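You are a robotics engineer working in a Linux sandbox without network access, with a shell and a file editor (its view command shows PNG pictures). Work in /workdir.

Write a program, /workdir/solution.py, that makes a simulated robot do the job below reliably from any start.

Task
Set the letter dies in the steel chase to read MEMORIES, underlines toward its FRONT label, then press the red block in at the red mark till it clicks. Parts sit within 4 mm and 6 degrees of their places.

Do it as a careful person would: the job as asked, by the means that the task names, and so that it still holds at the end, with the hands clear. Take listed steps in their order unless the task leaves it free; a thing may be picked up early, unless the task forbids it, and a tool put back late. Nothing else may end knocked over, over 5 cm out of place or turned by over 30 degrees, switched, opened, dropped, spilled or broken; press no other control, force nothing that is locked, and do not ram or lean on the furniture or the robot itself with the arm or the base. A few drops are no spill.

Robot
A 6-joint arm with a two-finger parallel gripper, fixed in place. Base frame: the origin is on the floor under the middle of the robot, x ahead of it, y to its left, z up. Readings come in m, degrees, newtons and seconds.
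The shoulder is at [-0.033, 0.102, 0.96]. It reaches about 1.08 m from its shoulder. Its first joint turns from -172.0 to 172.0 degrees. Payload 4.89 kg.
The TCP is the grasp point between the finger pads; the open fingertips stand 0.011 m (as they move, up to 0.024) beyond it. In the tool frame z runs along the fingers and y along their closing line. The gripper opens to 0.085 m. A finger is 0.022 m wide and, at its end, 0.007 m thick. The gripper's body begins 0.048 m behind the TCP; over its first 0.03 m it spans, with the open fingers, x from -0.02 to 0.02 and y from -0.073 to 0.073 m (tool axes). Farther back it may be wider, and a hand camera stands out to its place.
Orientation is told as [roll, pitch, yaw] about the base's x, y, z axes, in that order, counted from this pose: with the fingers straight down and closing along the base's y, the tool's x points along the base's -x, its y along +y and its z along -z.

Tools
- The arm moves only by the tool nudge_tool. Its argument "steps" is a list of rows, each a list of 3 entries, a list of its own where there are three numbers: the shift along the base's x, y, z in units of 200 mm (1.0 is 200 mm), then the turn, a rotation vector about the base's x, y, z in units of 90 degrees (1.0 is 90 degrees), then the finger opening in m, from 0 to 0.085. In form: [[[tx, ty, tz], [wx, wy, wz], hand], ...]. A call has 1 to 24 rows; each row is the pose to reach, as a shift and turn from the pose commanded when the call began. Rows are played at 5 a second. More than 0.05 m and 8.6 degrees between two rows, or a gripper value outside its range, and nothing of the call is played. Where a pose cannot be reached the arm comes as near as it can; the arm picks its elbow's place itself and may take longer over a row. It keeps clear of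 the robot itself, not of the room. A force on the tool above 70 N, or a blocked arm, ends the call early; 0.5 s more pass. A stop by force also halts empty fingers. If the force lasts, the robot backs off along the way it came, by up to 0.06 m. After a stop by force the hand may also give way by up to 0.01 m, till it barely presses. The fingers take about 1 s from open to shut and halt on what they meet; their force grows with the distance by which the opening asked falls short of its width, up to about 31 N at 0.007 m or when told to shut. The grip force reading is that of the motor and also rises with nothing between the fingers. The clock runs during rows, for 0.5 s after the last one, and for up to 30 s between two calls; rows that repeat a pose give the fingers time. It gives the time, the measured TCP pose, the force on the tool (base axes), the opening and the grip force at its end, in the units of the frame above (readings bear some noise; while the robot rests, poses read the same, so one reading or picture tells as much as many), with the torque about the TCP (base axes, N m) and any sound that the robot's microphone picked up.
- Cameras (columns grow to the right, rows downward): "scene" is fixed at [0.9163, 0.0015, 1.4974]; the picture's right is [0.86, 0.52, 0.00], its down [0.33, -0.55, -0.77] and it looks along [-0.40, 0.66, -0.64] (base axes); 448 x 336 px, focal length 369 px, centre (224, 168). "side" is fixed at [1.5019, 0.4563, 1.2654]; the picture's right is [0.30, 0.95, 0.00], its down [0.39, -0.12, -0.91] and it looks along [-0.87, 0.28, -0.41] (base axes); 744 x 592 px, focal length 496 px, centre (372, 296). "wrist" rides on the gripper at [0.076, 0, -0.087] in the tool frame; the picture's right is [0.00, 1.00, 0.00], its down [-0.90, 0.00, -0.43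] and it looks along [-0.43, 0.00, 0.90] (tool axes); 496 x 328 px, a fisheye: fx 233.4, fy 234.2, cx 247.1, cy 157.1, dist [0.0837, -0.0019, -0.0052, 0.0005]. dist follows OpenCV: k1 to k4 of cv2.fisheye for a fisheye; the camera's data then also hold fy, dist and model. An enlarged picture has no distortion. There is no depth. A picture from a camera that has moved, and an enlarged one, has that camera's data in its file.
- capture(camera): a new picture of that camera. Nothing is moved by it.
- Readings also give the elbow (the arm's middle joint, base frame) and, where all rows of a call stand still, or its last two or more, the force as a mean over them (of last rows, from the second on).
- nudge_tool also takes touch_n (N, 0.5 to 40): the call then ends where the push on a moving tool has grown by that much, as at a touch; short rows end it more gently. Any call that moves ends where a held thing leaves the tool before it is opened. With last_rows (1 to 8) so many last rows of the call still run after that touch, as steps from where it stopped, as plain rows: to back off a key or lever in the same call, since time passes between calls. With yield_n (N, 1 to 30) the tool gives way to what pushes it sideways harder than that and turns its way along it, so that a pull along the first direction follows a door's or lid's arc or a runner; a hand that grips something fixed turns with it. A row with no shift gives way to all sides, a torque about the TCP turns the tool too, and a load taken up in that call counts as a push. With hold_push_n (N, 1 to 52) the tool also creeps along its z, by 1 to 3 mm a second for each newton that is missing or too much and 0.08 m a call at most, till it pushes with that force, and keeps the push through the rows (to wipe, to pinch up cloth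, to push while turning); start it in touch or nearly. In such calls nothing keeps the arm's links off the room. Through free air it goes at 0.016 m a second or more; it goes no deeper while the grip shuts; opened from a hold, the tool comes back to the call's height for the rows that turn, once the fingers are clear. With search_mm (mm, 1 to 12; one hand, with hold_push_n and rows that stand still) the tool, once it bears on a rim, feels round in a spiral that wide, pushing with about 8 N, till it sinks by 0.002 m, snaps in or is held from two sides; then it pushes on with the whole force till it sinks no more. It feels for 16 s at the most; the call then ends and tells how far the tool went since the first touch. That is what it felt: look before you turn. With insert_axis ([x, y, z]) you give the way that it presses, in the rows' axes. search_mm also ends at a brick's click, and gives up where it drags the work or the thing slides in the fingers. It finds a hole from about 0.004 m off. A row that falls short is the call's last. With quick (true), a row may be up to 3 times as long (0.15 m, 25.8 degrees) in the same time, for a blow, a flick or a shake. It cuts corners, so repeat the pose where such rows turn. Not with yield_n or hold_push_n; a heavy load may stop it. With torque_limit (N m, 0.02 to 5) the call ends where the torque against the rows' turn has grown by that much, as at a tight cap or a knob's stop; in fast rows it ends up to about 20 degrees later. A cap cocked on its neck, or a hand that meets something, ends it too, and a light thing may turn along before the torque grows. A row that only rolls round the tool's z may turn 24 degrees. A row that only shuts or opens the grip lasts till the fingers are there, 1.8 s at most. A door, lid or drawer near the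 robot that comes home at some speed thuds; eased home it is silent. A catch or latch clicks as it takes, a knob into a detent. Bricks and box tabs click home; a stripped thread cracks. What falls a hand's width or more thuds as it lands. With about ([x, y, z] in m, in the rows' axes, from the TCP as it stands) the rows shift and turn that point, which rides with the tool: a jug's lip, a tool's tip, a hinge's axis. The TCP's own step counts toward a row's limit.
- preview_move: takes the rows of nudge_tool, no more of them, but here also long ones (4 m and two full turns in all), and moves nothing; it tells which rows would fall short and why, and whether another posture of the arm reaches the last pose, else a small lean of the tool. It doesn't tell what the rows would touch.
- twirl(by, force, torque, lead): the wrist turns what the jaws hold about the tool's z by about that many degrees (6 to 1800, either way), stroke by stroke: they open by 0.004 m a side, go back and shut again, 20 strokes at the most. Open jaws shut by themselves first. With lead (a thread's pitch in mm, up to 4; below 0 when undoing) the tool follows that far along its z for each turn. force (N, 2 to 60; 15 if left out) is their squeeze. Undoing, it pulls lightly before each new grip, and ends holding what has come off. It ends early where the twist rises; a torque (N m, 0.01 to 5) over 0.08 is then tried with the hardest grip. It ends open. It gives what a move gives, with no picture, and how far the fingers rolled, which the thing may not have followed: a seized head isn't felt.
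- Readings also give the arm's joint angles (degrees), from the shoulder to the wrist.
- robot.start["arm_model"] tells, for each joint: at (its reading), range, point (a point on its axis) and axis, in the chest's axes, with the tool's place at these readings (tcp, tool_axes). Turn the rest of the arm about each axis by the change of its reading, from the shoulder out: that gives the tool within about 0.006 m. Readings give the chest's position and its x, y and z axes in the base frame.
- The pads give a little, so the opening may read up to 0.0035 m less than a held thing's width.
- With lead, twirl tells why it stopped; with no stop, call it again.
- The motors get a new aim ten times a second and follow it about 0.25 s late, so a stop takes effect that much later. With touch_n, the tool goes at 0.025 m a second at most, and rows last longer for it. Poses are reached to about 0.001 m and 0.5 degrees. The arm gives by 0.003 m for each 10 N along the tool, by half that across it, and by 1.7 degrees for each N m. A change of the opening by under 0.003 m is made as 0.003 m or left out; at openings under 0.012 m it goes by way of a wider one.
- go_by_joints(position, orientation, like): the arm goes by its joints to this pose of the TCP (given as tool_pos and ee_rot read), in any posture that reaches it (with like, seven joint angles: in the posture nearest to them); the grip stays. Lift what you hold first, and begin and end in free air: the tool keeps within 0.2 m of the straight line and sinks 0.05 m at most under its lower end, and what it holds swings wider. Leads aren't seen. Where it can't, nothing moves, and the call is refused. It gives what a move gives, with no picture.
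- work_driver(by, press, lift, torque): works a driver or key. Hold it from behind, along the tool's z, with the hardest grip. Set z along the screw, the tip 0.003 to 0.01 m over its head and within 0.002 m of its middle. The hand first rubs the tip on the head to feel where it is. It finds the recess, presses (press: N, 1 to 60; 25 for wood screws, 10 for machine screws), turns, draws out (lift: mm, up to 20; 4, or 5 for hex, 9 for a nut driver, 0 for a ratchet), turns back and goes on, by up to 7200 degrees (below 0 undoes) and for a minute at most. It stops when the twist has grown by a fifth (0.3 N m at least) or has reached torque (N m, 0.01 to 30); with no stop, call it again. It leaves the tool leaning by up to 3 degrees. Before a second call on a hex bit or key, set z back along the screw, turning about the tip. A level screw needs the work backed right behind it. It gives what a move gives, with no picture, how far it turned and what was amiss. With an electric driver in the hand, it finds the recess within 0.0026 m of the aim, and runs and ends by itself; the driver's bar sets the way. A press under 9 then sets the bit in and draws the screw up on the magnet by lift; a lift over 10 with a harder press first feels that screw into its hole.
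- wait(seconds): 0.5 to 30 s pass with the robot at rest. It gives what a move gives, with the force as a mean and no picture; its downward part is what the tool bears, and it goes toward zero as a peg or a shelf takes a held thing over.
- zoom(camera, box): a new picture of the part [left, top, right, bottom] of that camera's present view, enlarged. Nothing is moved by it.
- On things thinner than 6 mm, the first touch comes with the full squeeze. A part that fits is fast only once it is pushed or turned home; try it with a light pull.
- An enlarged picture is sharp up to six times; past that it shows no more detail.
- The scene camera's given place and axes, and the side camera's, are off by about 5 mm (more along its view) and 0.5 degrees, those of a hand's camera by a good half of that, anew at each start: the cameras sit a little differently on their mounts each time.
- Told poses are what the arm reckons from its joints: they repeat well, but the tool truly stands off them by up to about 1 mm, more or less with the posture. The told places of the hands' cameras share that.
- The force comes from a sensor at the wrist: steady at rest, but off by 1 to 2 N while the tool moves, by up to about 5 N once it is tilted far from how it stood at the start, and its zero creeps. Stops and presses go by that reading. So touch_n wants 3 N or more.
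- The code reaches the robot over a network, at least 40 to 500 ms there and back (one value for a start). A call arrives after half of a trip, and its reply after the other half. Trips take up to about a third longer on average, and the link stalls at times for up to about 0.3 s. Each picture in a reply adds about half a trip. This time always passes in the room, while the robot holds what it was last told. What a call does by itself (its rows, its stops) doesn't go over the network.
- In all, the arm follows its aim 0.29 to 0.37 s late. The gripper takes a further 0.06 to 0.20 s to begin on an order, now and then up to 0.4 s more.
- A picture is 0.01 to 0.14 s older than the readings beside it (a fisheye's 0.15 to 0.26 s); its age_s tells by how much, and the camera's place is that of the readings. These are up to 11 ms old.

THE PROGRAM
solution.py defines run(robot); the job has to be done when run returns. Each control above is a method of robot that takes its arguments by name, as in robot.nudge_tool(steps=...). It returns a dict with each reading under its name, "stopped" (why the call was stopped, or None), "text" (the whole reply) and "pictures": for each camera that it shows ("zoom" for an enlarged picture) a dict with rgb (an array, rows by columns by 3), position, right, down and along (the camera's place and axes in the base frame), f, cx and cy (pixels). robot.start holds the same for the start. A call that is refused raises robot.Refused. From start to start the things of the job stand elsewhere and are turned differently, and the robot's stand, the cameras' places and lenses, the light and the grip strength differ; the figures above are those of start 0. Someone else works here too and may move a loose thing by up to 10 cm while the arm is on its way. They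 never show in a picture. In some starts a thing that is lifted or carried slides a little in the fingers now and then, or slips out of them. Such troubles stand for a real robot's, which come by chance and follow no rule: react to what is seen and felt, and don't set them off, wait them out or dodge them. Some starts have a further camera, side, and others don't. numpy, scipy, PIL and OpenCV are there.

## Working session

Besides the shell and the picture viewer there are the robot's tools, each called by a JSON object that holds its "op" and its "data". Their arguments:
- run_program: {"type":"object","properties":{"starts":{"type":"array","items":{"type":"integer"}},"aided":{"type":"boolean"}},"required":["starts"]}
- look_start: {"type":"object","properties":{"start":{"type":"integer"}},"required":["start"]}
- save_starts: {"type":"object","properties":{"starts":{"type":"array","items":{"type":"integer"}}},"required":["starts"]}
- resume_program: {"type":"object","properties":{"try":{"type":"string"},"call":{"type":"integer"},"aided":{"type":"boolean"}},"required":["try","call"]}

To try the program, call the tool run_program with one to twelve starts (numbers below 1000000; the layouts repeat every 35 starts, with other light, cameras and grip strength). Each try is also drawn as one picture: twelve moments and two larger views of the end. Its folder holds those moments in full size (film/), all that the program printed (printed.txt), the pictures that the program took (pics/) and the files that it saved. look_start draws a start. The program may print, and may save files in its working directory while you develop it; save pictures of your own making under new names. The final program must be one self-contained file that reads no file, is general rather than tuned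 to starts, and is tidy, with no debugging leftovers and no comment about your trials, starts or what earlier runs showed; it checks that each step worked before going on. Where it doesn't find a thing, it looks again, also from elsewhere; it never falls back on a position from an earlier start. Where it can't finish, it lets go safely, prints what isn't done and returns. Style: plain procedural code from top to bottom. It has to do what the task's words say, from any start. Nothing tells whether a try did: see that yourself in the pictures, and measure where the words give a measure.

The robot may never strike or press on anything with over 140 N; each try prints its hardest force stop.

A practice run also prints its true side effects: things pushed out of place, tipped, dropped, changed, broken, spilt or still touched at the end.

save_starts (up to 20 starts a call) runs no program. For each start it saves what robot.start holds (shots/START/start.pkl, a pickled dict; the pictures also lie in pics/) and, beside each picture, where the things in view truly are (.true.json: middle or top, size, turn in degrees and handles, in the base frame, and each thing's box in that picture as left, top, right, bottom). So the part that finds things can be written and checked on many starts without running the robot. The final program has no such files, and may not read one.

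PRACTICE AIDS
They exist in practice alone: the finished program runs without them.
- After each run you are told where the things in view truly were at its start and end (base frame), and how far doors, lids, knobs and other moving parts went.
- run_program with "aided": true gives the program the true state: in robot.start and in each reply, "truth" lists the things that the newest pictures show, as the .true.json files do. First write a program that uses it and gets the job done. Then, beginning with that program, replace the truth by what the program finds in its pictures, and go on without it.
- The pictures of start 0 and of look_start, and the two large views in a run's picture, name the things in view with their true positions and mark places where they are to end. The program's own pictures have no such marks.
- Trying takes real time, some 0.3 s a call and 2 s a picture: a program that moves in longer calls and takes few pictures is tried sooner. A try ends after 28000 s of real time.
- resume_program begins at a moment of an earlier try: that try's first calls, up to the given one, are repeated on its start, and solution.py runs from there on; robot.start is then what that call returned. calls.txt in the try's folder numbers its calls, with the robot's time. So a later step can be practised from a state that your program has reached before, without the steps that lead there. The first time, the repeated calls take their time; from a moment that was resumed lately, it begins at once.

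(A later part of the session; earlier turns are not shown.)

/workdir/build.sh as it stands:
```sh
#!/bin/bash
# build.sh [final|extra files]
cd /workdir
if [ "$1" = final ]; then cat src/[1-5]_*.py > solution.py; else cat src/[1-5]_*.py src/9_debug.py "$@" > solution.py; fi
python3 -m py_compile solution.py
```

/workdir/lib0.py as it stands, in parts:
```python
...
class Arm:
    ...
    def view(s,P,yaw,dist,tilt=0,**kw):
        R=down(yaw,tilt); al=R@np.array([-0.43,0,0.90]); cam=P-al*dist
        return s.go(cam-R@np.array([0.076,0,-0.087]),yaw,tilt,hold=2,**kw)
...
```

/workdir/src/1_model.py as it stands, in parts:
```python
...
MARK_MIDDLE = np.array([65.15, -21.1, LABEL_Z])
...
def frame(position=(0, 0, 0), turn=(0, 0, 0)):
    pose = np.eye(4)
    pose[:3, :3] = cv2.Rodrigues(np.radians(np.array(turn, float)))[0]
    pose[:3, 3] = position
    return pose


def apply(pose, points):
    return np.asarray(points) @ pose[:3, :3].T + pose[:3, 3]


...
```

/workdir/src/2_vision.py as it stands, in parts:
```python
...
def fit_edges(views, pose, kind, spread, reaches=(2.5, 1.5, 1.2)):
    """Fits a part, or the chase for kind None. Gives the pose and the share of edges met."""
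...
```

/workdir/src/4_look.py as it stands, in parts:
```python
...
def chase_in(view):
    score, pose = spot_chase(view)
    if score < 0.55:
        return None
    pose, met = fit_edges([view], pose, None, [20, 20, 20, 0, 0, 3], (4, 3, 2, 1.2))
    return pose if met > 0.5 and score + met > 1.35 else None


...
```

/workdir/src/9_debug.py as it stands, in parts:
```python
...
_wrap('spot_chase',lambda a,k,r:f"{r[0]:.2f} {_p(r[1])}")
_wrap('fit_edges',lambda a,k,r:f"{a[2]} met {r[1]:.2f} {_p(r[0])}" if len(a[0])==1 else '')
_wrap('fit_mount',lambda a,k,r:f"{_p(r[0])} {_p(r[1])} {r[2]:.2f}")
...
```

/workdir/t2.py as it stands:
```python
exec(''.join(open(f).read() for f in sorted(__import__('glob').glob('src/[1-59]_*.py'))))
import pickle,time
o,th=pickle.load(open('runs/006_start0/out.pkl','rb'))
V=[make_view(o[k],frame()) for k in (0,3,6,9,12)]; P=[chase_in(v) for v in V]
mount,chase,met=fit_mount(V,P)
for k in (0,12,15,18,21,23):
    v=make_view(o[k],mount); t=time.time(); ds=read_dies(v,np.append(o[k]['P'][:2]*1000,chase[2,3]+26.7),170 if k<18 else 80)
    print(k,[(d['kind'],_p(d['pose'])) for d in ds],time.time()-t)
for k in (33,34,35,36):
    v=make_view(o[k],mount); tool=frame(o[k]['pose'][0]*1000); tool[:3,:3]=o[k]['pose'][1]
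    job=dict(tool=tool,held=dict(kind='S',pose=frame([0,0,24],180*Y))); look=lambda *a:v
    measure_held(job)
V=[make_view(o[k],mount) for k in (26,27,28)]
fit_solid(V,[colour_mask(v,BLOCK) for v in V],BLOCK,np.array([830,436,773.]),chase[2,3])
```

```bash
cd /workdir; python3 - <<'E'
s=open('src/4_look.py').read()
s=s.replace('''    pose, met = fit_edges([view], pose, None, [20, 20, 20, 0, 0, 3], (4, 3, 2, 1.2))
''','''    sight = apply(pose, MARK_MIDDLE) - view["pose"][:3, 3]
    fits = [fit_edges([view], frame(stretch * sight) @ pose, None, [20, 20, 20, 0, 0, 3], (3, 3, 2, 1.5))
            for stretch in np.linspace(-0.09, 0.24, 12)]
    pose, met = max(fits, key=lambda fit: fit[1])
''')
open('src/4_look.py','w').write(s)
E
python3 t2.py | grep -v 'fit_edges None'; sed -i "s/if len(a\[0\])==1 else '')/if len(a[0])==1 and a[3][0]!=20 else '')\n_wrap('chase_in',lambda a,k,r:_p(r) and f\"{_p(r)} met {fit_edges([a[0]],r,None,[20,1,1,0,0,1],(1.5,))[1]:.2f}\")/" src/9_debug.py; ./build.sh
```

```text
[0 0s] spot_chase 0.74 [674.7, 568.0, 782.5] [0.0, 0.0, -37.5] cpu 0.6
[0 0s] spot_chase 0.81 [670.6, 570.8, 765.4] [0.0, 0.0, -37.5] cpu 1.2
[0 0s] spot_chase 0.87 [671.6, 570.1, 762.7] [0.0, 0.0, -37.5] cpu 0.6
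[0 0s] spot_chase 0.92 [674.5, 569.6, 763.0] [0.0, 0.0, -36.0] cpu 1.1
[0 0s] spot_chase 0.89 [673.9, 565.6, 763.3] [0.0, 0.0, -36.0] cpu 0.7
[0 0s] fit_mount [-3.3, -1.9, 2.9] [-0.0, 0.1, 0.1] [672.7, 568.5, 760.5] [0.0, 0.0, -36.9] 0.97 cpu 0.1
0 [] 0.8207449913024902
12 [('R', '[600.8, 491.6, 773.5] [0.0, 0.0, -62.8]'), ('O', '[643.3, 422.8, 773.5] [0.0, 0.0, 130.3]')] 1.0056467056274414
15 [('R', '[600.8, 492.0, 773.5] [0.0, 0.0, -62.2]')] 0.9037630558013916
18 [('M', '[707.5, 433.2, 773.5] [0.0, 0.0, 33.5]')] 0.19620323181152344
21 [('O', '[643.9, 423.5, 773.5] [0.0, 0.0, 130.2]')] 0.19894027709960938
23 [('I', '[742.2, 386.2, 773.5] [0.0, 0.0, -119.2]')] 0.19882631301879883
[0 0s] measure_held True [2.2, -0.5, -29.2] [-0.0, -3.9, 0.0] cpu 0.1
[0 0s] measure_held True [2.5, -0.5, -29.6] [-0.0, -4.3, 0.0] cpu 0.1
[0 0s] measure_held False [0.0, 0.0, -24.0] [0.0, -0.0, 0.0] cpu 0.1
[0 0s] measure_held False [0.0, 0.0, -24.0] [0.0, -0.0, 0.0] cpu 0.1
[0 0s] fit_solid red block n=3 0.98 [829.1, 437.2, 773.5] [0.0, 0.0, 140.5] cpu 0.3
```

```bash
cd /workdir && ls && wc -l src/* && cat src/1_model.py
```

```text
__pycache__
body.py
build.sh
dev.py
lib0.py
m.jpg
m.png
m2.jpg
m2.png
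meas.py
meas2.py
meas3.py
meas_lib.py
mont.py
pics
runs
shots
solution.py
src
start0
t1.py
t2.py
tab.py
x0.npy
  173 src/1_model.py
  294 src/2_vision.py
  147 src/3_arm.py
  257 src/4_look.py
  313 src/5_job.py
   45 src/9_debug.py
 1229 total
"""Sets the letter dies in the chase to read MEMORIES and locks them with the red block.

Lengths are in millimetres and angles in degrees; poses are 4 x 4 matrices in the base frame.
The chase's frame lies on the table under the middle of its slot, x in the reading direction
and the FRONT label toward -y. A part (die or block) has its frame at its middle, with the
axes of the chase once it is in place.
"""
import itertools

import cv2
import numpy as np
from numpy.linalg import inv, norm
from scipy import ndimage
from scipy.spatial.transform import Rotation

WORD = "MEMORIES"
BLOCK = "red block"
UNREAD = "fallen die"
X, Y, Z = np.eye(3)

PART_HALF = np.array([8.0, 11.0, 13.0])
FACE_Z = 13.7
BLOCK_CHAMFER, DIE_CHAMFER = 2.0, 0.6

CHASE_HALF = np.array([95.3, 31.2, 9.3])
FLOOR_Z, RIM_Z, LABEL_Z = 8.0, 18.1, 18.6
SLOT_END, SLOT_SIDE = 73.3, 11.35
LABEL = (-85.5, 85.5, -27.7, -14.5)
RED_MARK = (57.2, 73.15, -26.6, -15.65)
MARK_MIDDLE = np.array([65.15, -21.1, LABEL_Z])

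FINGERTIP = 23.7  # beyond the TCP, with the fingers nearly shut
WIDE = 85.0
TRAVEL_Z = 90.0  # of the TCP over the table
HAND_MARGIN = 2.2
REACH_MARGIN = 5.0

# The pale share (in ninths) of each square millimetre of the dies' faces.
LETTERS = "MEORIS"
FACE_ART = """
.............. .............. .............. .............. .............. ..............
.............. ..4444444444.. .............. .............. .....5993..... ....356653....
.1221....222.. ..9999999999.. ....356652.... .2999999974... .....5993..... ..2899999981..
.3997....9991. ..9986666666.. ..179999995... .29999999995.. .....5993..... ..8994236996..
.39991..39991. ..996......... ..7984125994.. .2993...1799.. .....5993..... .1995....675..
.39794..59791. ..996......... .2992....599.. .2993....3991. .....5993..... .1996.........
.39697..87791. ..9972222221.. .597.....1992. .2993....5991. .....5993..... ..7998531.....
.395691294791. ..9999999994.. .696......993. .19965556996.. .....5993..... ..179999984...
.395394591791. ..9998888883.. .696......993. .1999999995... .....5993..... ....25799996..
.39519677.791. ..996......... .498.....1992. .199644798.... .....5993..... ........38992.
.395.6995.791. ..996......... .2993....698.. .1993..1995... .....5993..... .123.....3993.
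.396.3992.791. ..996......... ..6995236993.. .1993...5992.. .....5993..... .5993....4992.
.395.198..791. ..99877777772. ...69999994... .1993....898.. .....5993..... .19997557998..
..1...11...1.. ..99999999993. ....245541.... .1883....3884. .....5993..... ..2899999971..
.............. ..33333333331. .............. .............. .....5993..... ....244431....
.............. .............. .............. .............. .............. ..............
.............. .............. .............. .............. .............. ..............
.277777777772. .277777777772. .277777777772. .277777777772. .277777777772. .277777777772.
.399999999993. .399999999993. .399999999993. .399999999993. .399999999993. .399999999993.
.............. .............. .............. .............. .............. ..............
"""
FACES = {
    letter: np.float32([list(map(int, row))
                        for row in FACE_ART.replace(".", "0").split()[k::len(LETTERS)]]) / 9
    for k, letter in enumerate(LETTERS)
}


# ---------------------------------------------------------------- geometry

def unit(vectors):
    return vectors / np.maximum(norm(vectors, axis=-1, keepdims=True), 1e-9)


def frame(position=(0, 0, 0), turn=(0, 0, 0)):
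    pose = np.eye(4)
    pose[:3, :3] = cv2.Rodrigues(np.radians(np.array(turn, float)))[0]
    pose[:3, 3] = position
    return pose


def apply(pose, points):
    return np.asarray(points) @ pose[:3, :3].T + pose[:3, 3]


def turned(pose, pivot, turn):
    return frame(pivot, turn) @ frame(-pivot) @ pose


def turn_between(first, second):
    return Rotation.from_matrix(second[:3, :3] @ first[:3, :3].T).as_rotvec(degrees=True)


def heading(vector):
    return np.degrees(np.arctan2(vector[1], vector[0]))


def angle(first, second):
    return np.degrees(np.arccos(np.clip(unit(first) @ unit(second), -1, 1)))


def wrapped(degrees):
    return (degrees + 180) % 360 - 180


def grid(xs, ys, zs):
    return np.array(list(itertools.product(xs, ys, zs)), float)


def rectangle(left, right, front, back, z):
    return np.array([[left, front, z], [right, front, z], [right, back, z], [left, back, z]])


def sides(corners):
    return np.stack([corners, np.roll(corners, -1, axis=0)], axis=1)


def box_distance(points, pose, half):
    """The distance of the nearest of the points from a box; below zero inside it."""
    out = np.abs((points - pose[:3, 3]) @ pose[:3, :3]) - half
    return np.min(norm(np.maximum(out, 0), axis=-1) + np.minimum(out.max(axis=-1), 0))


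def chase_edges():
    x, y, _ = CHASE_HALF
    outlines = [rectangle(*LABEL, LABEL_Z), rectangle(*RED_MARK, LABEL_Z),
                rectangle(-SLOT_END, SLOT_END, -SLOT_SIDE, SLOT_SIDE, RIM_Z),
                rectangle(-x, x, -y, y, RIM_Z)]
    return np.concatenate([sides(outline) for outline in outlines])


def part_corners(kind):
    """Three rings of corners: the foot, the upper end of its chamfer, and the head."""
    x, y, z = PART_HALF
    cut = BLOCK_CHAMFER if kind == BLOCK else DIE_CHAMFER
    return np.array([rectangle(cut - x, x - cut, cut - y, y - cut, -z),
                     rectangle(-x, x, -y, y, cut - z), rectangle(-x, x, -y, y, z)])


def part_edges(kind, eye):
    """The edges of a part that are seen from a point in its own frame."""
    corners = part_corners(kind).reshape(-1, 3)
    faces = [[3, 2, 1, 0], [8, 9, 10, 11]]
    faces += [[ring + k, ring + (k + 1) % 4, ring + 4 + (k + 1) % 4, ring + 4 + k]
              for ring in (0, 4) for k in range(4)]
    pairs = set()
    for face in faces:
        a, b, c = corners[face[:3]]
        if np.cross(b - a, c - b) @ (eye - a) > 0:
            pairs |= {tuple(sorted(pair)) for pair in zip(face, face[1:] + face[:1])}
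    return corners[np.array(sorted(pairs))]


def solve(residuals, spread, rounds=3):
    """Robust least squares near zero; spread is each unknown's likely size (0 fixes it)."""
    spread = np.array(spread, float)
    free = spread > 0
    prior = 1 / spread[free] ** 2
    values = np.zeros(len(spread))
    for _ in range(rounds):
        misfit = residuals(values)
        slopes = np.array([(residuals(values + step) - misfit) / 0.15
                           for step in 0.15 * np.eye(len(spread))[free]])
        weighted = slopes / (1 + (misfit / 2) ** 2)
        values[free] -= np.linalg.solve(weighted @ slopes.T + np.diag(prior),
                                        weighted @ misfit + prior * values[free])
    return values


def adjusted(pose, values):
    return pose @ frame(values[:3], values[3:])
```

```bash
cd /workdir && cat src/2_vision.py
```

```text
# ---------------------------------------------------------------- pictures

def make_view(picture, mount):
    """A picture with its camera's pose; mount corrects the pose that is told."""
    axes = np.column_stack([picture[name] for name in ("right", "down", "along")])
    told = frame(1000 * np.array(picture["position"]),
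                 Rotation.from_matrix(axes).as_rotvec(degrees=True))
    rgb = np.float32(picture["rgb"])
    return dict(picture, rgb=rgb, told=told, pose=told @ mount,
                hidden=np.zeros(rgb.shape[:2], np.float32))


def fisheye_radius(view, off_axis):
    return off_axis * np.polyval([*view["dist"][::-1], 1], off_axis ** 2)


def project(view, points):
    local = (points - view["pose"][:3, 3]) @ view["pose"][:3, :3]
    across, depth = local[..., :2], local[..., 2:]
    if view.get("model") == "fisheye":
        off_axis = np.arctan2(norm(across, axis=-1, keepdims=True), depth)
        flat = unit(across) * fisheye_radius(view, off_axis)
    else:
        flat = across / np.maximum(depth, 1)
    return flat * [view["f"], view.get("fy", view["f"])] + [view["cx"], view["cy"]]


def ray(view, pixel):
    flat = (np.array(pixel) - [view["cx"], view["cy"]]) / [view["f"], view.get("fy", view["f"])]
    if view.get("model") == "fisheye":
        angles = np.linspace(0, 1.5, 300)
        flat = unit(flat) * np.tan(np.interp(norm(flat), fisheye_radius(view, angles), angles))
    return view["pose"][:3, :3] @ unit(np.append(flat, 1))


def at_height(view, pixel, z):
    eye, way = view["pose"][:3, 3], ray(view, pixel)
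    return eye + way * (z - eye[2]) / min(way[2], -0.05)


def pixels_per_mm(view, point):
    return view["f"] / norm(point - view["pose"][:3, 3])


def sample(image, pixels, outside=0.0):
    where = np.float32(pixels.reshape(-1, pixels.shape[-2], 2) - 0.5)
    values = cv2.remap(image, where, None, cv2.INTER_LINEAR, borderValue=outside)
    return values.reshape(pixels.shape[:-1] + image.shape[2:])


def blurred(image, sigma):
    return cv2.GaussianBlur(image, (0, 0), max(float(sigma), 0.2))


def correlation(values, pattern):
    values = values - values.mean(axis=-1, keepdims=True)
    return unit(values) @ unit(pattern - pattern.mean())


def silhouette(view, solids):
    """A mask of what the convex solids, each given by its corners, cover in a view."""
    mask = np.zeros(view["rgb"].shape[:2], np.uint8)
    for corners in solids:
        pixels = np.clip(project(view, corners.reshape(-1, 3)) - 0.5, -9000, 9000)
        cv2.fillConvexPoly(mask, cv2.convexHull(np.int32(16 * pixels)), 1, shift=4)
    return mask


def solids_of(parts):
    return [apply(part["pose"], part_corners(part["kind"]) * 1.08) for part in parts]


def redness(view):
    red, green, blue = cv2.split(blurred(view["rgb"], 0.7))
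    return (red - green - np.abs(green - blue)) / (red + green + blue + 30)


def colour_mask(view, kind):
    """The pixels that have the red of the block, or the brass of the dies."""
    if kind == BLOCK:
        return redness(view) > 0.15
    red, green, blue = cv2.split(blurred(view["rgb"], 1))
    return ((green - blue) / (green + blue + 16) > 0.45) & (green > 0.4 * red) & (green < 1.2 * red)


# ---------------------------------------------------------------- fitting models to pictures

def trace_edges(view, pose, edges, reach):
    """Seeks a model's edges up to reach from where they are expected in a view."""
    scale = pixels_per_mm(view, pose[:3, 3])
    points, ways = [], []
    for start, end in edges:
        count = int(norm(end - start) / 1.5)
        points += [start + (end - start) * (k + 1) / (count + 1) for k in range(count)]
        ways += [unit(end - start)] * count
    points, ways = np.array(points), np.array(ways)
    pixels = project(view, apply(pose, points))
    along = unit(project(view, apply(pose, points + ways)) - pixels)
    normals = along[:, ::-1] * [-1, 1]
    steps = np.arange(-reach * scale - 2.5, reach * scale + 2.6, 0.25)
    lines = pixels[:, None] + steps[:, None] * normals[:, None]
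    profile = np.mean([sample(view["rgb"], lines + k * along[:, None]) for k in range(-2, 3)], 0)
    contrast = norm(ndimage.gaussian_filter1d(profile, 4, axis=1, order=1), axis=2)[:, 6:-6]
    best = contrast.argmax(axis=1)
    in_sight = sample(view["hidden"], lines, outside=1.0).max(axis=1) < 0.5
    found = in_sight & (contrast.max(axis=1) > 0.25) & (best > 0) & (best < contrast.shape[1] - 1)
    pixels = pixels + steps[best + 6, None] * normals
    return dict(points=points[found], normals=normals[found], pixels=pixels[found],
                noise=max(0.4, 0.12 * scale), expected=in_sight.sum())


def edge_misfit(view, pose, trace):
    offsets = project(view, apply(pose, trace["points"])) - trace["pixels"]
    return (offsets * trace["normals"]).sum(axis=1) / trace["noise"]


def fit_edges(views, pose, kind, spread, reaches=(2.5, 1.5, 1.2)):
    """Fits a part, or the chase for kind None. Gives the pose and the share of edges met."""
    for reach in reaches:
        traces = []
        for view in views:
            eye = apply(inv(pose), view["pose"][:3, 3])
            edges = part_edges(kind, eye) if kind else chase_edges()
            traces.append(trace_edges(view, pose, edges, reach))

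        def misfit(values):
            return np.concatenate([edge_misfit(view, adjusted(pose, values), trace)
                                   for view, trace in zip(views, traces)])

        pose = adjusted(pose, solve(misfit, spread))
    met = np.sum(np.abs(misfit(np.zeros(6))) < 2.5)
    return pose, met / max(sum(trace["expected"] for trace in traces), 20)


def fit_mount(views, chases):
    """Finds how the wrist camera sits from several views and the chase's pose in each."""
    traces = [trace_edges(view, pose, chase_edges(), 0.8) for view, pose in zip(views, chases)]

    def misfit(values):
        mount, chase = adjusted(frame(), values[:6]), adjusted(chases[0], values[6:])
        return np.concatenate([edge_misfit(dict(view, pose=view["told"] @ mount), chase, trace)
                               for view, trace in zip(views, traces)])

    values = solve(misfit, [3, 3, 3, 0.3, 0.3, 0.3, 10, 10, 10, 0, 0, 2], rounds=25)
    met = np.mean(np.abs(misfit(values)) < 2.5)
    return adjusted(frame(), values[:6]), adjusted(chases[0], values[6:]), met


def spot_chase(view):
    """The likeliest pose of the chase, from its red mark and white label, with its score."""
    shades = [(grid([*range(-44, 54, 8), 77, 82], [-24, -18.5], [LABEL_Z]), 1.0),
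              (grid([-83, -75, -67, -59, -51], [-26, -16], [LABEL_Z]), 0.85),
              (grid([-83.5], [-24, -22, -20, -18], [LABEL_Z]), 0.85),
              (grid([-79, -72, -65, -58, -51], [-21], [LABEL_Z]), 0.6),
              (grid([61, 65, 69], [-23, -19], [LABEL_Z]), 0.15),
              (grid([-93, -90.5, -88, 89, 92], [-25, -21, -17], [RIM_Z]), 0.3),
              (grid(range(-84, 85, 12), [-9, 6, 26], [RIM_Z]), 0.25)]
    points = np.concatenate([group for group, _ in shades]) - MARK_MIDDLE
    pattern = np.concatenate([np.full(len(group), shade) for group, shade in shades])
    yaws = np.arange(0, 360, 1.5)
    fans = np.array([apply(frame(turn=yaw * Z), points) for yaw in yaws])
    red, green = blurred(redness(view), 0.8), blurred(view["rgb"][..., 1], 0.5)
    marks = []
    for level in (0.06, 0.2):
        blobs, count = ndimage.label(red > level)
        numbers = np.arange(1, count + 1)
        for number in numbers[np.argsort(-ndimage.sum(red ** 3, blobs, numbers))[:12]]:
            rows, columns = np.nonzero(blobs == number)
            marks.append((ray(view, [columns.mean() + 0.5, rows.mean() + 0.5]), len(rows)))
    best = (0.0, None)
    for way, area in marks:
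        for distance in np.geomspace(120, 2400, 150):
            if way[2] > -0.15 or not 0.3 < area / (-175 * way[2] * (view["f"] / distance) ** 2) < 4:
                continue
            mark = view["pose"][:3, 3] + way * distance
            values = sample(green, project(view, mark + fans), outside=128.0)
            scores = correlation(values, pattern)
            if scores.max() > best[0]:
                best = (scores.max(), frame(mark, yaws[scores.argmax()] * Z) @ frame(-MARK_MIDDLE))
    return best


def face_points(fineness):
    xs = (np.arange(14 * fineness) + 0.5) / fineness - 7
    ys = 10 - (np.arange(20 * fineness) + 0.5) / fineness
    return np.stack(np.broadcast_arrays(xs[None], ys[:, None], FACE_Z), axis=-1)


def fit_face(views, pose, letter, spread):
    """Fits a die by its printed face. Gives the pose and the least likeness in the views."""
    points = face_points(3)
    pattern = blurred(FACES[letter], 0.6).ravel()
    x, y, _ = face_points(1).reshape(-1, 3).T
    lighting = np.linalg.qr(np.column_stack([pattern, pattern * x, pattern * y, x * 0 + 1, x, y]))[0]
    images = [blurred(view["rgb"][..., 1], 0.12 * pixels_per_mm(view, pose[:3, 3]))
              for view in views]

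    def patches(values):
        world = apply(adjusted(pose, values), points)
        cells = [sample(image, project(view, world)).reshape(20, 3, 14, 3).mean(axis=(1, 3))
                 for view, image in zip(views, images)]
        return np.array([blurred(cell, 0.6).ravel() for cell in cells])

    def misfit(values):
        seen = patches(values)
        rest = seen - seen @ lighting @ lighting.T
        return (rest / (0.2 * seen.std(axis=1, keepdims=True) + 0.1)).ravel()

    values = solve(misfit, spread, rounds=7)
    return adjusted(pose, values), correlation(patches(values), pattern).min()


def read_dies(view, middle, radius):
    """The dies that show their letters near a point, taken to have them at its height."""
    steps = np.arange(-radius, radius) + 0.5
    plane = middle + np.stack(np.broadcast_arrays(steps[None], -steps[:, None], 0.0), axis=-1)
    image = blurred(view["rgb"][..., 1], 0.55 * pixels_per_mm(view, middle))
    flat = sample(image, project(view, plane))
    flat = np.pad(flat, radius // 2, mode="edge")
    centre = (len(flat) - 1) / 2
    hits = []
    for yaw in range(0, 360, 10):
        upright = cv2.warpAffine(flat, cv2.getRotationMatrix2D((centre, centre), -yaw, 1), flat.shape)
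        variance = cv2.blur(upright ** 2, (14, 20)) - cv2.blur(upright, (14, 20)) ** 2
        for letter, face in FACES.items():
            scores = cv2.matchTemplate(upright, blurred(face, 0.7), cv2.TM_CCOEFF_NORMED)
            for row, column in np.argwhere((scores > 0.68) & (variance[10:-9, 7:-6] > 60)):
                offset = [column + 6.5 - centre, centre - row - 9.5, -FACE_Z]
                hits.append((scores[row, column], letter, frame(middle, yaw * Z) @ frame(offset)))
    dies, tried = [], []
    for _, letter, pose in sorted(hits, key=lambda hit: -hit[0]):
        if all(norm(pose[:3, 3] - other) > 9 for other in tried):
            tried.append(pose[:3, 3])
            pose, likeness = fit_face([view], pose, letter, [2, 2, 0, 0, 0, 10])
            _, likeness = fit_face([view], pose, letter, [20, 20, 20, 5, 5, 5])
            if likeness > 0.9:
                dies.append(dict(kind=letter, pose=pose))
    return dies


def blobs_of(mask):
    """The patches of a mask, each as its own mask with its middle pixel."""
    mask = cv2.morphologyEx(np.uint8(mask), cv2.MORPH_OPEN, np.ones((3, 3), np.uint8))
    count, numbers, stats, middles = cv2.connectedComponentsWithStats(mask)
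    return [(numbers == k, middles[k] + 0.5) for k in range(1, count) if stats[k, 4] > 80]


def overlap(views, masks, kind, pose):
    """How well a part at this pose explains the colour masks, from 0 to 1."""
    corners = apply(pose, part_corners(kind))
    both, either = 0, 1
    for view, mask in zip(views, masks):
        drawn = silhouette(view, [corners]) > view["hidden"]
        if kind != BLOCK and apply(inv(pose), view["pose"][:3, 3])[2] > FACE_Z:
            drawn &= silhouette(view, [corners[2]]) == 0
        both += np.count_nonzero(drawn & mask)
        either += np.count_nonzero(drawn | mask)
    return both / either


def climb(score, pose, steps):
    """Shifts and turns a pose by ever finer steps for as long as its score grows."""
    best = score(pose)
    for scale in (1, 0.4, 0.15):
        for _ in range(12):
            before = best
            for step in np.concatenate([steps, -steps]) * scale:
                value = score(adjusted(pose, step))
                if value > best:
                    best, pose = value, adjusted(pose, step)
            if best == before:
                break
    return pose


def fit_solid(views, masks, kind, middle, table_z):
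    """Fits a part that may lie on any face: flat on the table, or freely for table_z None."""
    fits = []
    for roll in (0 * X, 180 * X, 90 * X, 90 * Y):
        up = np.abs(frame(turn=roll)[2, :3]).round()
        place, spread = middle, np.array([2, 2, 2, 6, 6, 6])
        if table_z is not None:
            place, spread = [*middle[:2], table_z + PART_HALF @ up], spread * np.append(1 - up, up)
        for yaws in (range(0, 180, 12), range(180, 360, 12)):
            def score(pose):
                return overlap(views, masks, kind, pose)

            pose = max((frame(place, yaw * Z) @ frame(turn=roll) for yaw in yaws), key=score)
            pose = climb(score, pose, np.diag(spread)[spread > 0])
            pose, met = fit_edges(views, pose, kind, spread, (1.2, 0.8))
            fits.append((0.8 * score(pose) + 0.2 * met, pose))
    return max(fits, key=lambda fit: fit[0])
```

```bash
cd /workdir && cat src/3_arm.py src/4_look.py
```

```text
# ---------------------------------------------------------------- the arm

def measure_arm(start):
    """The few measures of the arm that decide what it reaches."""
    model = start["arm_model"]
    points, axes = 1000 * np.array(model["point"]), np.array(model["axis"])
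    links = np.diff(points[[1, 3, 4]], axis=0)
    return dict(base=1000 * np.array(start["chest position"]) + points[0],
                offset=(points[6] - points[0]) @ axes[1],
                span=norm(np.cross(links, axes[1]), axis=1).sum(),
                link=abs((points[6] - points[5]) @ axes[5]),
                hand=(1000 * np.array(model["tcp"]) - points[5]) @ axes[6],
                twist=min(np.abs(model["range"][6])) - 4)


def wrist(arm, position, approach):
    """The end of the forearm and the way of the link that leads from it to the hand."""
    joint = position - arm["hand"] * approach
    out = joint - arm["base"]
    swing = np.radians(heading(out)) - np.arcsin(min(arm["offset"] / norm(out[:2]), 1))
    link = unit(np.cross(approach, [-np.sin(swing), np.cos(swing), 0]))
    return joint - arm["link"] * link, link


def twist_of(arm, tool):
    """The angle of the last joint at a pose of the tool."""
    _, link = wrist(arm, tool[:3, 3], tool[:3, 2])
    return heading([-link @ tool[:3, 0], link @ tool[:3, 1]])


def tool_by_twist(arm, position, approach, twist):
    _, link = wrist(arm, position, approach)
    tool = frame(position)
    tool[:3, :3] = np.column_stack([-link, np.cross(link, approach), approach])
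    return tool @ frame(turn=twist * Z)


def tool_by_yaw(position, yaw, tilt=0):
    """Fingers down, the camera looking toward yaw; a tilt above zero raises the camera."""
    return frame(position, yaw * Z) @ frame(turn=(180 + tilt) * Y)


def reaches(arm, tool, margin=REACH_MARGIN):
    forearm, _ = wrist(arm, tool[:3, 3], tool[:3, 2])
    return norm(forearm - arm["base"]) <= arm["span"] - margin


def within_reach(arm, tool, pivot, axis=None):
    """Leans the hand about a pivot toward the robot until the arm reaches it."""
    axis = unit(np.cross(pivot - arm["base"], Z)) if axis is None else axis
    for lean in range(50):
        if reaches(arm, turned(tool, pivot, lean * axis)):
            return turned(tool, pivot, lean * axis)
    raise RuntimeError("a place is out of reach")


def note(job, reply):
    turn = Rotation.from_euler("xyz", reply["ee_rot"], degrees=True).as_rotvec(degrees=True)
    job["tool"] = frame(1000 * np.array(reply["tool_pos"]), turn) @ frame(turn=180 * Y)
    job["width"] = 1000 * reply["width"]
    job["clicks"] += "click" in reply["text"]


def play(job, poses, **options):
    """Plays poses as rows. They count from the measured pose, which takes out its error."""
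    rows = [[((pose - job["tool"])[:3, 3] / 200).tolist(),
             (turn_between(job["tool"], pose) / 90).tolist(), job["opening"] / 1000]
            for pose in poses]
    reply = job["robot"].nudge_tool(steps=rows, **options)
    note(job, reply)
    if job["held"] and job["width"] < 10:
        job["held"] = None
        raise RuntimeError("a part has slipped out of the fingers")
    return reply["stopped"]


def way_between(arm, start, goal, pace):
    """Poses from start to goal that keep the last joint within its range."""
    ends = np.array([[*pose[:3, 3], *pose[:3, 2], twist_of(arm, pose)] for pose in (start, goal)])
    ends[1, 6] = np.clip(ends[1, 6], -arm["twist"] - 2, arm["twist"] + 2)
    for count in itertools.count(int(norm((goal - start)[:3, 3]) / pace) + 1):
        way = [tool_by_twist(arm, state[:3], unit(state[3:6]), state[6])
               for state in np.linspace(*ends, count + 1)]
        if all(norm(turn_between(a, b)) < 8 for a, b in zip(way, way[1:])):
            return way[1:]


def move(job, *goals, pace=40, rest=0, touch=None):
    """Moves through the goals. With touch (N), tells whether a touch ended the move."""
    way = []
    for start, goal in zip((job["tool"], *goals), goals):
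        way += way_between(job["arm"], start, goal, pace)
    way += way[-1:] * rest
    options = dict(touch_n=touch) if touch else {}
    for first in range(0, len(way), 20):
        lead_in = way_between(job["arm"], job["tool"], way[first], 48)
        stopped = play(job, (lead_in + way[first + 1:first + 20])[:24], **options)
        if stopped and touch:
            return True
        if stopped:
            raise RuntimeError(f"a move was stopped ({stopped})")
    return False


def set_fingers(job, opening):
    job["opening"] = opening
    play(job, [job["tool"]])


def raised(job, tool):
    """The pose at travelling height above a pose."""
    tool = frame(max(job["chase"][2, 3] + TRAVEL_Z - tool[2, 3], 0) * Z) @ tool
    return within_reach(job["arm"], tool, apply(tool, FINGERTIP * Z))


def travel(job, goal, rest=1):
    """Goes up, across and down to a pose in free air."""
    over = [raised(job, pose) for pose in (job["tool"], goal)
            if pose[2, 3] < job["chase"][2, 3] + TRAVEL_Z - 2]
    move(job, *over, goal, rest=rest)
    if norm((goal - job["tool"])[:3, 3]) > 4:
        move(job, goal, rest=rest)


def hand_boxes(opening):
    """The hand in the tool's frame as boxes, each by two corners; the camera comes last."""
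    inner, tip = opening / 2, FINGERTIP - 13 * (opening / WIDE) ** 3
    finger = np.array([[[-11, inner, tip - 38], [11, inner + 7.5, tip]],
                       [[-8, inner + 7, tip - 40], [8, inner + 18, tip - 14]],
                       [[-18, inner + 2, -48], [18, inner + 36, tip - 36]]])
    body = np.array([[[-20, -73, -78], [20, 73, -48]], [[58, -20, -115], [100, 20, -75]]])
    return np.concatenate([finger, finger * [1, -1, 1], body])


def clearance(job, tool, opening, part=None):
    """How far the hand keeps from the table, the chase and all parts but the given one."""
    points = np.concatenate([grid(*np.linspace(*box, 7).T) for box in hand_boxes(opening)])
    points = apply(tool, points)
    gaps = [points[:, 2].min() - job["chase"][2, 3],
            box_distance(points, job["chase"] @ frame(CHASE_HALF * Z), CHASE_HALF)]
    for other in job["parts"]:
        if other is not part:
            half = PART_HALF + Z if other["kind"] in FACES else np.full(3, 15)
            gaps.append(box_distance(points, other["pose"], half))
    return min(gaps)


# ---------------------------------------------------------------- looking

def zoom(job, camera, pixel, half):
    size = np.array(job["robot"].start["pictures"][camera]["rgb"].shape[1::-1])
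    half = int(np.clip(half, 36, size.min() // 2))
    u, v = (int(value) for value in np.clip(pixel, half, size - half))
    reply = job["robot"].zoom(camera=camera, box=[u - half, v - half, u + half, v + half])
    view = make_view(reply["pictures"]["zoom"], job["mount"] if camera == "wrist" else frame())
    if camera == "wrist":
        hand = [apply(job["tool"], grid(*box.T)) for box in hand_boxes(job["width"])[:-1]]
        view["hidden"] += silhouette(view, hand)
    return view


def look(job, target, radius):
    """An enlarged picture of a place, taken from where the hand is."""
    lens = dict(job["lens"], pose=job["tool"] @ job["eye"] @ job["mount"])
    return zoom(job, "wrist", project(lens, target), radius * pixels_per_mm(lens, target))


def aim_camera(job, target, distance, yaw, tilt=0):
    tool = tool_by_yaw(target, yaw, tilt) @ frame(-apply(job["eye"], distance * Z))
    job["opening"] = WIDE
    travel(job, within_reach(job["arm"], tool, target))


def bench(job):
    """The chase's frame, turned half round if need be so that y leads away from the robot."""
    chase = job["chase"]
    return chase @ frame(turn=180 * Z * (chase[:3, 1] @ (chase[:3, 3] - job["arm"]["base"]) < 0))


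def over_chase(job, point, margin=0):
    return all(np.abs(apply(inv(job["chase"]), point)[:2]) < CHASE_HALF[:2] + margin)


def chase_in(view):
    score, pose = spot_chase(view)
    if score < 0.55:
        return None
    sight = apply(pose, MARK_MIDDLE) - view["pose"][:3, 3]
    fits = [fit_edges([view], frame(stretch * sight) @ pose, None, [20, 20, 20, 0, 0, 3], (3, 3, 2, 1.5))
            for stretch in np.linspace(-0.09, 0.24, 12)]
    pose, met = max(fits, key=lambda fit: fit[1])
    return pose if met > 0.5 and score + met > 1.35 else None


def scan_for_chase(job, camera):
    """Goes through a camera's view in enlarged tiles, from the middle outward."""
    picture = job["robot"].start["pictures"][camera]
    middle, half = np.array(picture["rgb"].shape[1::-1]) / 2, max(picture["f"] / 4, 80)
    spans = [np.linspace(half - size, size - half, 2 * int(size / half - 0.2) + 1) for size in middle]
    for offset in sorted(itertools.product(*spans), key=lambda at: np.hypot(at[0], at[1] - 10)):
        pose = chase_in(zoom(job, camera, middle + offset, half))
        if pose is not None and norm(pose[:3, 3] - job["arm"]["base"]) < 1.4 * job["arm"]["span"]:
            yield pose


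def chase_sightings(job):
    """Where the fixed cameras see the chase, and then the wrist camera from several sides."""
    arm, home = job["arm"], job["tool"]
    for camera in ("scene", "side"):
        if camera in job["robot"].start["pictures"]:
            yield from scan_for_chase(job, camera)
    for turn in (0, 50, -50, 100, -100):
        move(job, tool_by_yaw(home[:3, 3], heading(home[:3, 3] - arm["base"]) + turn, -20), rest=1)
        yield from scan_for_chase(job, "wrist")


def find_chase(job):
    """Finds the chase, then measures it and the wrist camera's mounting from all round."""
    for job["chase"] in chase_sightings(job):
        views, poses = [], []
        for turn, tilt, distance in ((0, -10, 340), (75, 0, 220), (20, -22, 200),
                                     (-40, 8, 220), (-100, 0, 220)):
            middle = apply(job["chase"], LABEL_Z * Z)
            aim_camera(job, middle, distance, heading(bench(job)[:3, 1]) + turn, tilt)
            view = look(job, middle, 110 if views else 150)
            pose = chase_in(view)
            if pose is not None:
                job["chase"] = pose
                views.append(view)
                poses.append(pose)
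            elif not views:
                break
        if len(views) >= 4:
            mount, chase, met = fit_mount(views, poses)
            if met > 0.7:
                job["mount"], job["chase"] = mount, chase
                return
    job["chase"] = None
    raise RuntimeError("the chase is not to be found")


def track_chase(job, view, parts):
    """Brings the chase's pose up to date; tells whether it is seen where it was."""
    view = dict(view, hidden=view["hidden"] + silhouette(view, solids_of(parts)))
    pose, met = fit_edges([view], job["chase"], None, [0.3, 0.3, 0, 0, 0, 0.1], (2, 1))
    if met > 0.45:
        job["chase"] = pose
    return met > 0.45


def seat(job, view, die):
    """Moves a die along its line of sight into the slot, if it is seen to stand there."""
    eye, face = view["pose"][:3, 3], apply(die["pose"], FACE_Z * Z)
    pose = frame((eye - face) * FLOOR_Z / (eye - face)[2]) @ die["pose"]
    local = inv(job["chase"]) @ pose
    if abs(local[0, 3]) < SLOT_END - 6 and abs(local[1, 3]) < 1.2 and angle(local[:3, 0], X) < 5:
        die.update(pose=pose, seat=local[0, 3])


def free_colour(job, view, kind, part=None):
    """A kind's colour in a view, without the red mark and the other dies that were read."""
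    if kind == BLOCK:
        known = [apply(job["chase"], rectangle(*np.add(RED_MARK, [-1, 1, -1, 1]), LABEL_Z))]
    else:
        known = solids_of([die for die in job["parts"] if die["kind"] in FACES and die is not part])
    view = dict(view, hidden=view["hidden"] + silhouette(view, known))
    return view, colour_mask(view, kind) & (view["hidden"] == 0)


def enter(job, part):
    """Puts a part on the list in place of whatever was known there."""
    job["parts"] = [other for other in job["parts"]
                    if norm((other["pose"] - part["pose"])[:2, 3])
                    > (12 if other["kind"] in FACES else 20)] + [part]


def forget(job, part):
    job["parts"] = [other for other in job["parts"] if other is not part]


def list_parts(job, view, target, radius):
    """Enters the parts in a view: read dies exactly, the block and fallen dies roughly."""
    table_z = job["chase"][2, 3]
    for die in read_dies(view, np.append(target[:2], table_z + PART_HALF[2] + FACE_Z), radius):
        seat(job, view, die)
        enter(job, die)
    fringe = np.pad(view["hidden"][3:-3, 3:-3], 3, constant_values=1)
    fringe = cv2.dilate(fringe, np.ones((9, 9))) > 0
    for kind in (BLOCK, UNREAD):
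        for blob, pixel in blobs_of(free_colour(job, view, kind)[1]):
            middle = at_height(view, pixel, table_z + 11)
            if over_chase(job, middle):
                middle = at_height(view, pixel, table_z + RIM_Z + 9)
            depth = apply(inv(view["pose"]), middle)
            area = blob.sum() * depth[2] ** 3 / norm(depth) / view["f"] ** 2
            apart = all(norm(die["pose"][:2, 3] - middle[:2]) > 13
                        for die in job["parts"] if die["kind"] in FACES)
            if 200 < area < 1200 and apart and not (blob & fringe).any():
                enter(job, dict(kind=kind, pose=frame(middle)))


def check_row(job):
    """Looks at the whole chase and enters what is in and around it."""
    for distance in (215, 330, 215):
        middle = apply(job["chase"], LABEL_Z * Z)
        aim_camera(job, apply(bench(job), [0, 15, LABEL_Z]), distance, heading(bench(job)[:3, 1]))
        view = look(job, middle, distance - 105)
        if not track_chase(job, view, job["parts"]):
            pose = chase_in(view)
            job["chase"] = job["chase"] if pose is None else frame((job["chase"] - pose)[2, 3] * Z) @ pose
            job["parts"] = [part for part in job["parts"] if "seat" not in part]
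        elif distance < 300:
            job["parts"] = [part for part in job["parts"] if not over_chase(job, part["pose"][:3, 3])]
            list_parts(job, view, middle, 110)
            return view
    raise RuntimeError("the chase is no longer where it was")


def survey(job):
    """Looks over the table from one place after another until all parts are found."""
    job["parts"] = []
    check_row(job)
    for x, y, turn in ((0, -50, 0), (190, -40, -90), (-190, -40, 90), (0, 90, 0),
                       (0, -200, 0), (120, -120, -45), (-120, -120, 45)):
        yaw = heading(bench(job)[:3, 1]) + turn
        station = frame(apply(bench(job), [x, y, 0]), yaw * Z)
        aim_camera(job, station[:3, 3], 320, yaw)
        for aside in (0, 230, -230):
            target = apply(station, [-65, aside, 0])
            list_parts(job, look(job, target, 135), target, 170)
            kinds = [part["kind"] for part in job["parts"]]
            if BLOCK in kinds and len(kinds) - kinds.count(BLOCK) >= len(WORD):
                return


def inspect_solid(job, part):
    """Measures a part that may lie any way up, from three sides; None if it isn't there."""
    middle, kind = part["pose"][:3, 3], part["kind"]
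    views, masks, rays = [], [], []
    for turn, tilt, ahead in ((45, -10, 0), (0, 0, 72), (-45, -10, 0)):
        yaw = heading(middle - job["arm"]["base"]) + turn
        aim_camera(job, apply(frame(middle, yaw * Z), ahead * X), 190, yaw, tilt)
        view, mask = free_colour(job, look(job, middle, 48), kind, part)
        near = [(blob, pixel) for blob, pixel in blobs_of(mask)
                if norm(pixel - project(view, middle)) < 25 * pixels_per_mm(view, middle)]
        if near:
            blob, pixel = max(near, key=lambda found: found[0].sum())
            views.append(view)
            masks.append(blob)
            rays.append(ray(view, pixel))
    if len(views) < 2:
        return None
    across = [np.eye(3) - np.outer(way, way) for way in rays]
    middle = np.linalg.solve(sum(across), sum(a @ view["pose"][:3, 3] for a, view in zip(across, views)))
    table_z = None if over_chase(job, middle, 14) else job["chase"][2, 3]
    score, pose = fit_solid(views, masks, kind, middle, table_z)
    return dict(kind=kind if kind == BLOCK else UNREAD, pose=pose) if score > 0.55 else None


def inspect(job, part, yaw):
    """Measures a part from close by, just before it is taken."""
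    middle = part["pose"][:3, 3]
    forget(job, part)
    if part["kind"] in FACES and not over_chase(job, middle, 10):
        aim_camera(job, middle, 195, yaw)
        list_parts(job, look(job, middle, 70), middle, 80)
        found = [die for die in job["parts"]
                 if die["kind"] == part["kind"] and norm(die["pose"][:3, 3] - middle) < 25]
    else:
        found = [inspect_solid(job, part)]
    if not any(found):
        raise RuntimeError(f"the {part['kind']} is no longer where it was")
    enter(job, found[0])
    return found[0]


def measure_held(job):
    """Measures how the held part sits in the fingers. Gives the view, or None if it fails."""
    kind, tool = job["held"]["kind"], job["tool"]
    pose = tool @ job["held"]["pose"]
    view = look(job, pose[:3, 3], 42)
    closing = np.abs(job["held"]["pose"][1, :3]).round()
    loose = np.append(3 * (1 - closing), 6 * closing)
    spread = np.maximum(loose, [0.3, 0.3, 0.3, 0.1, 0.1, 0.1])
    if kind in FACES:
        image = blurred(view["rgb"][..., 1], pixels_per_mm(view, pose[:3, 3]))
        slides = [frame(tool[:3, :3] @ [x, 0, z]) @ pose @ frame(turn=pitch * closing)
                  for x, z, pitch in grid(range(-10, 11), range(-4, 13, 2), range(-30, 31, 10))]
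        points = np.array([apply(slide, face_points(1).reshape(-1, 3)) for slide in slides])
        scores = correlation(sample(image, project(view, points)), blurred(FACES[kind], 1).ravel())
        pose, score = fit_face([view], slides[scores.argmax()], kind, spread)
        good = score > 0.9
    else:
        clear, mask = free_colour(job, view, kind)
        mask &= silhouette(view, [apply(pose, 1.8 * part_corners(kind))]) > 0
        pose = climb(lambda pose: overlap([clear], [mask], kind, pose), pose, np.diag(loose)[loose > 0])
        pose, _ = fit_edges([dict(view, hidden=0 * view["hidden"])], pose, kind, spread, (2, 1, 0.7))
        good = overlap([clear], [mask], kind, pose) > 0.75
    if not good:
        return None
    job["held"]["pose"] = inv(tool) @ pose
    return view
```

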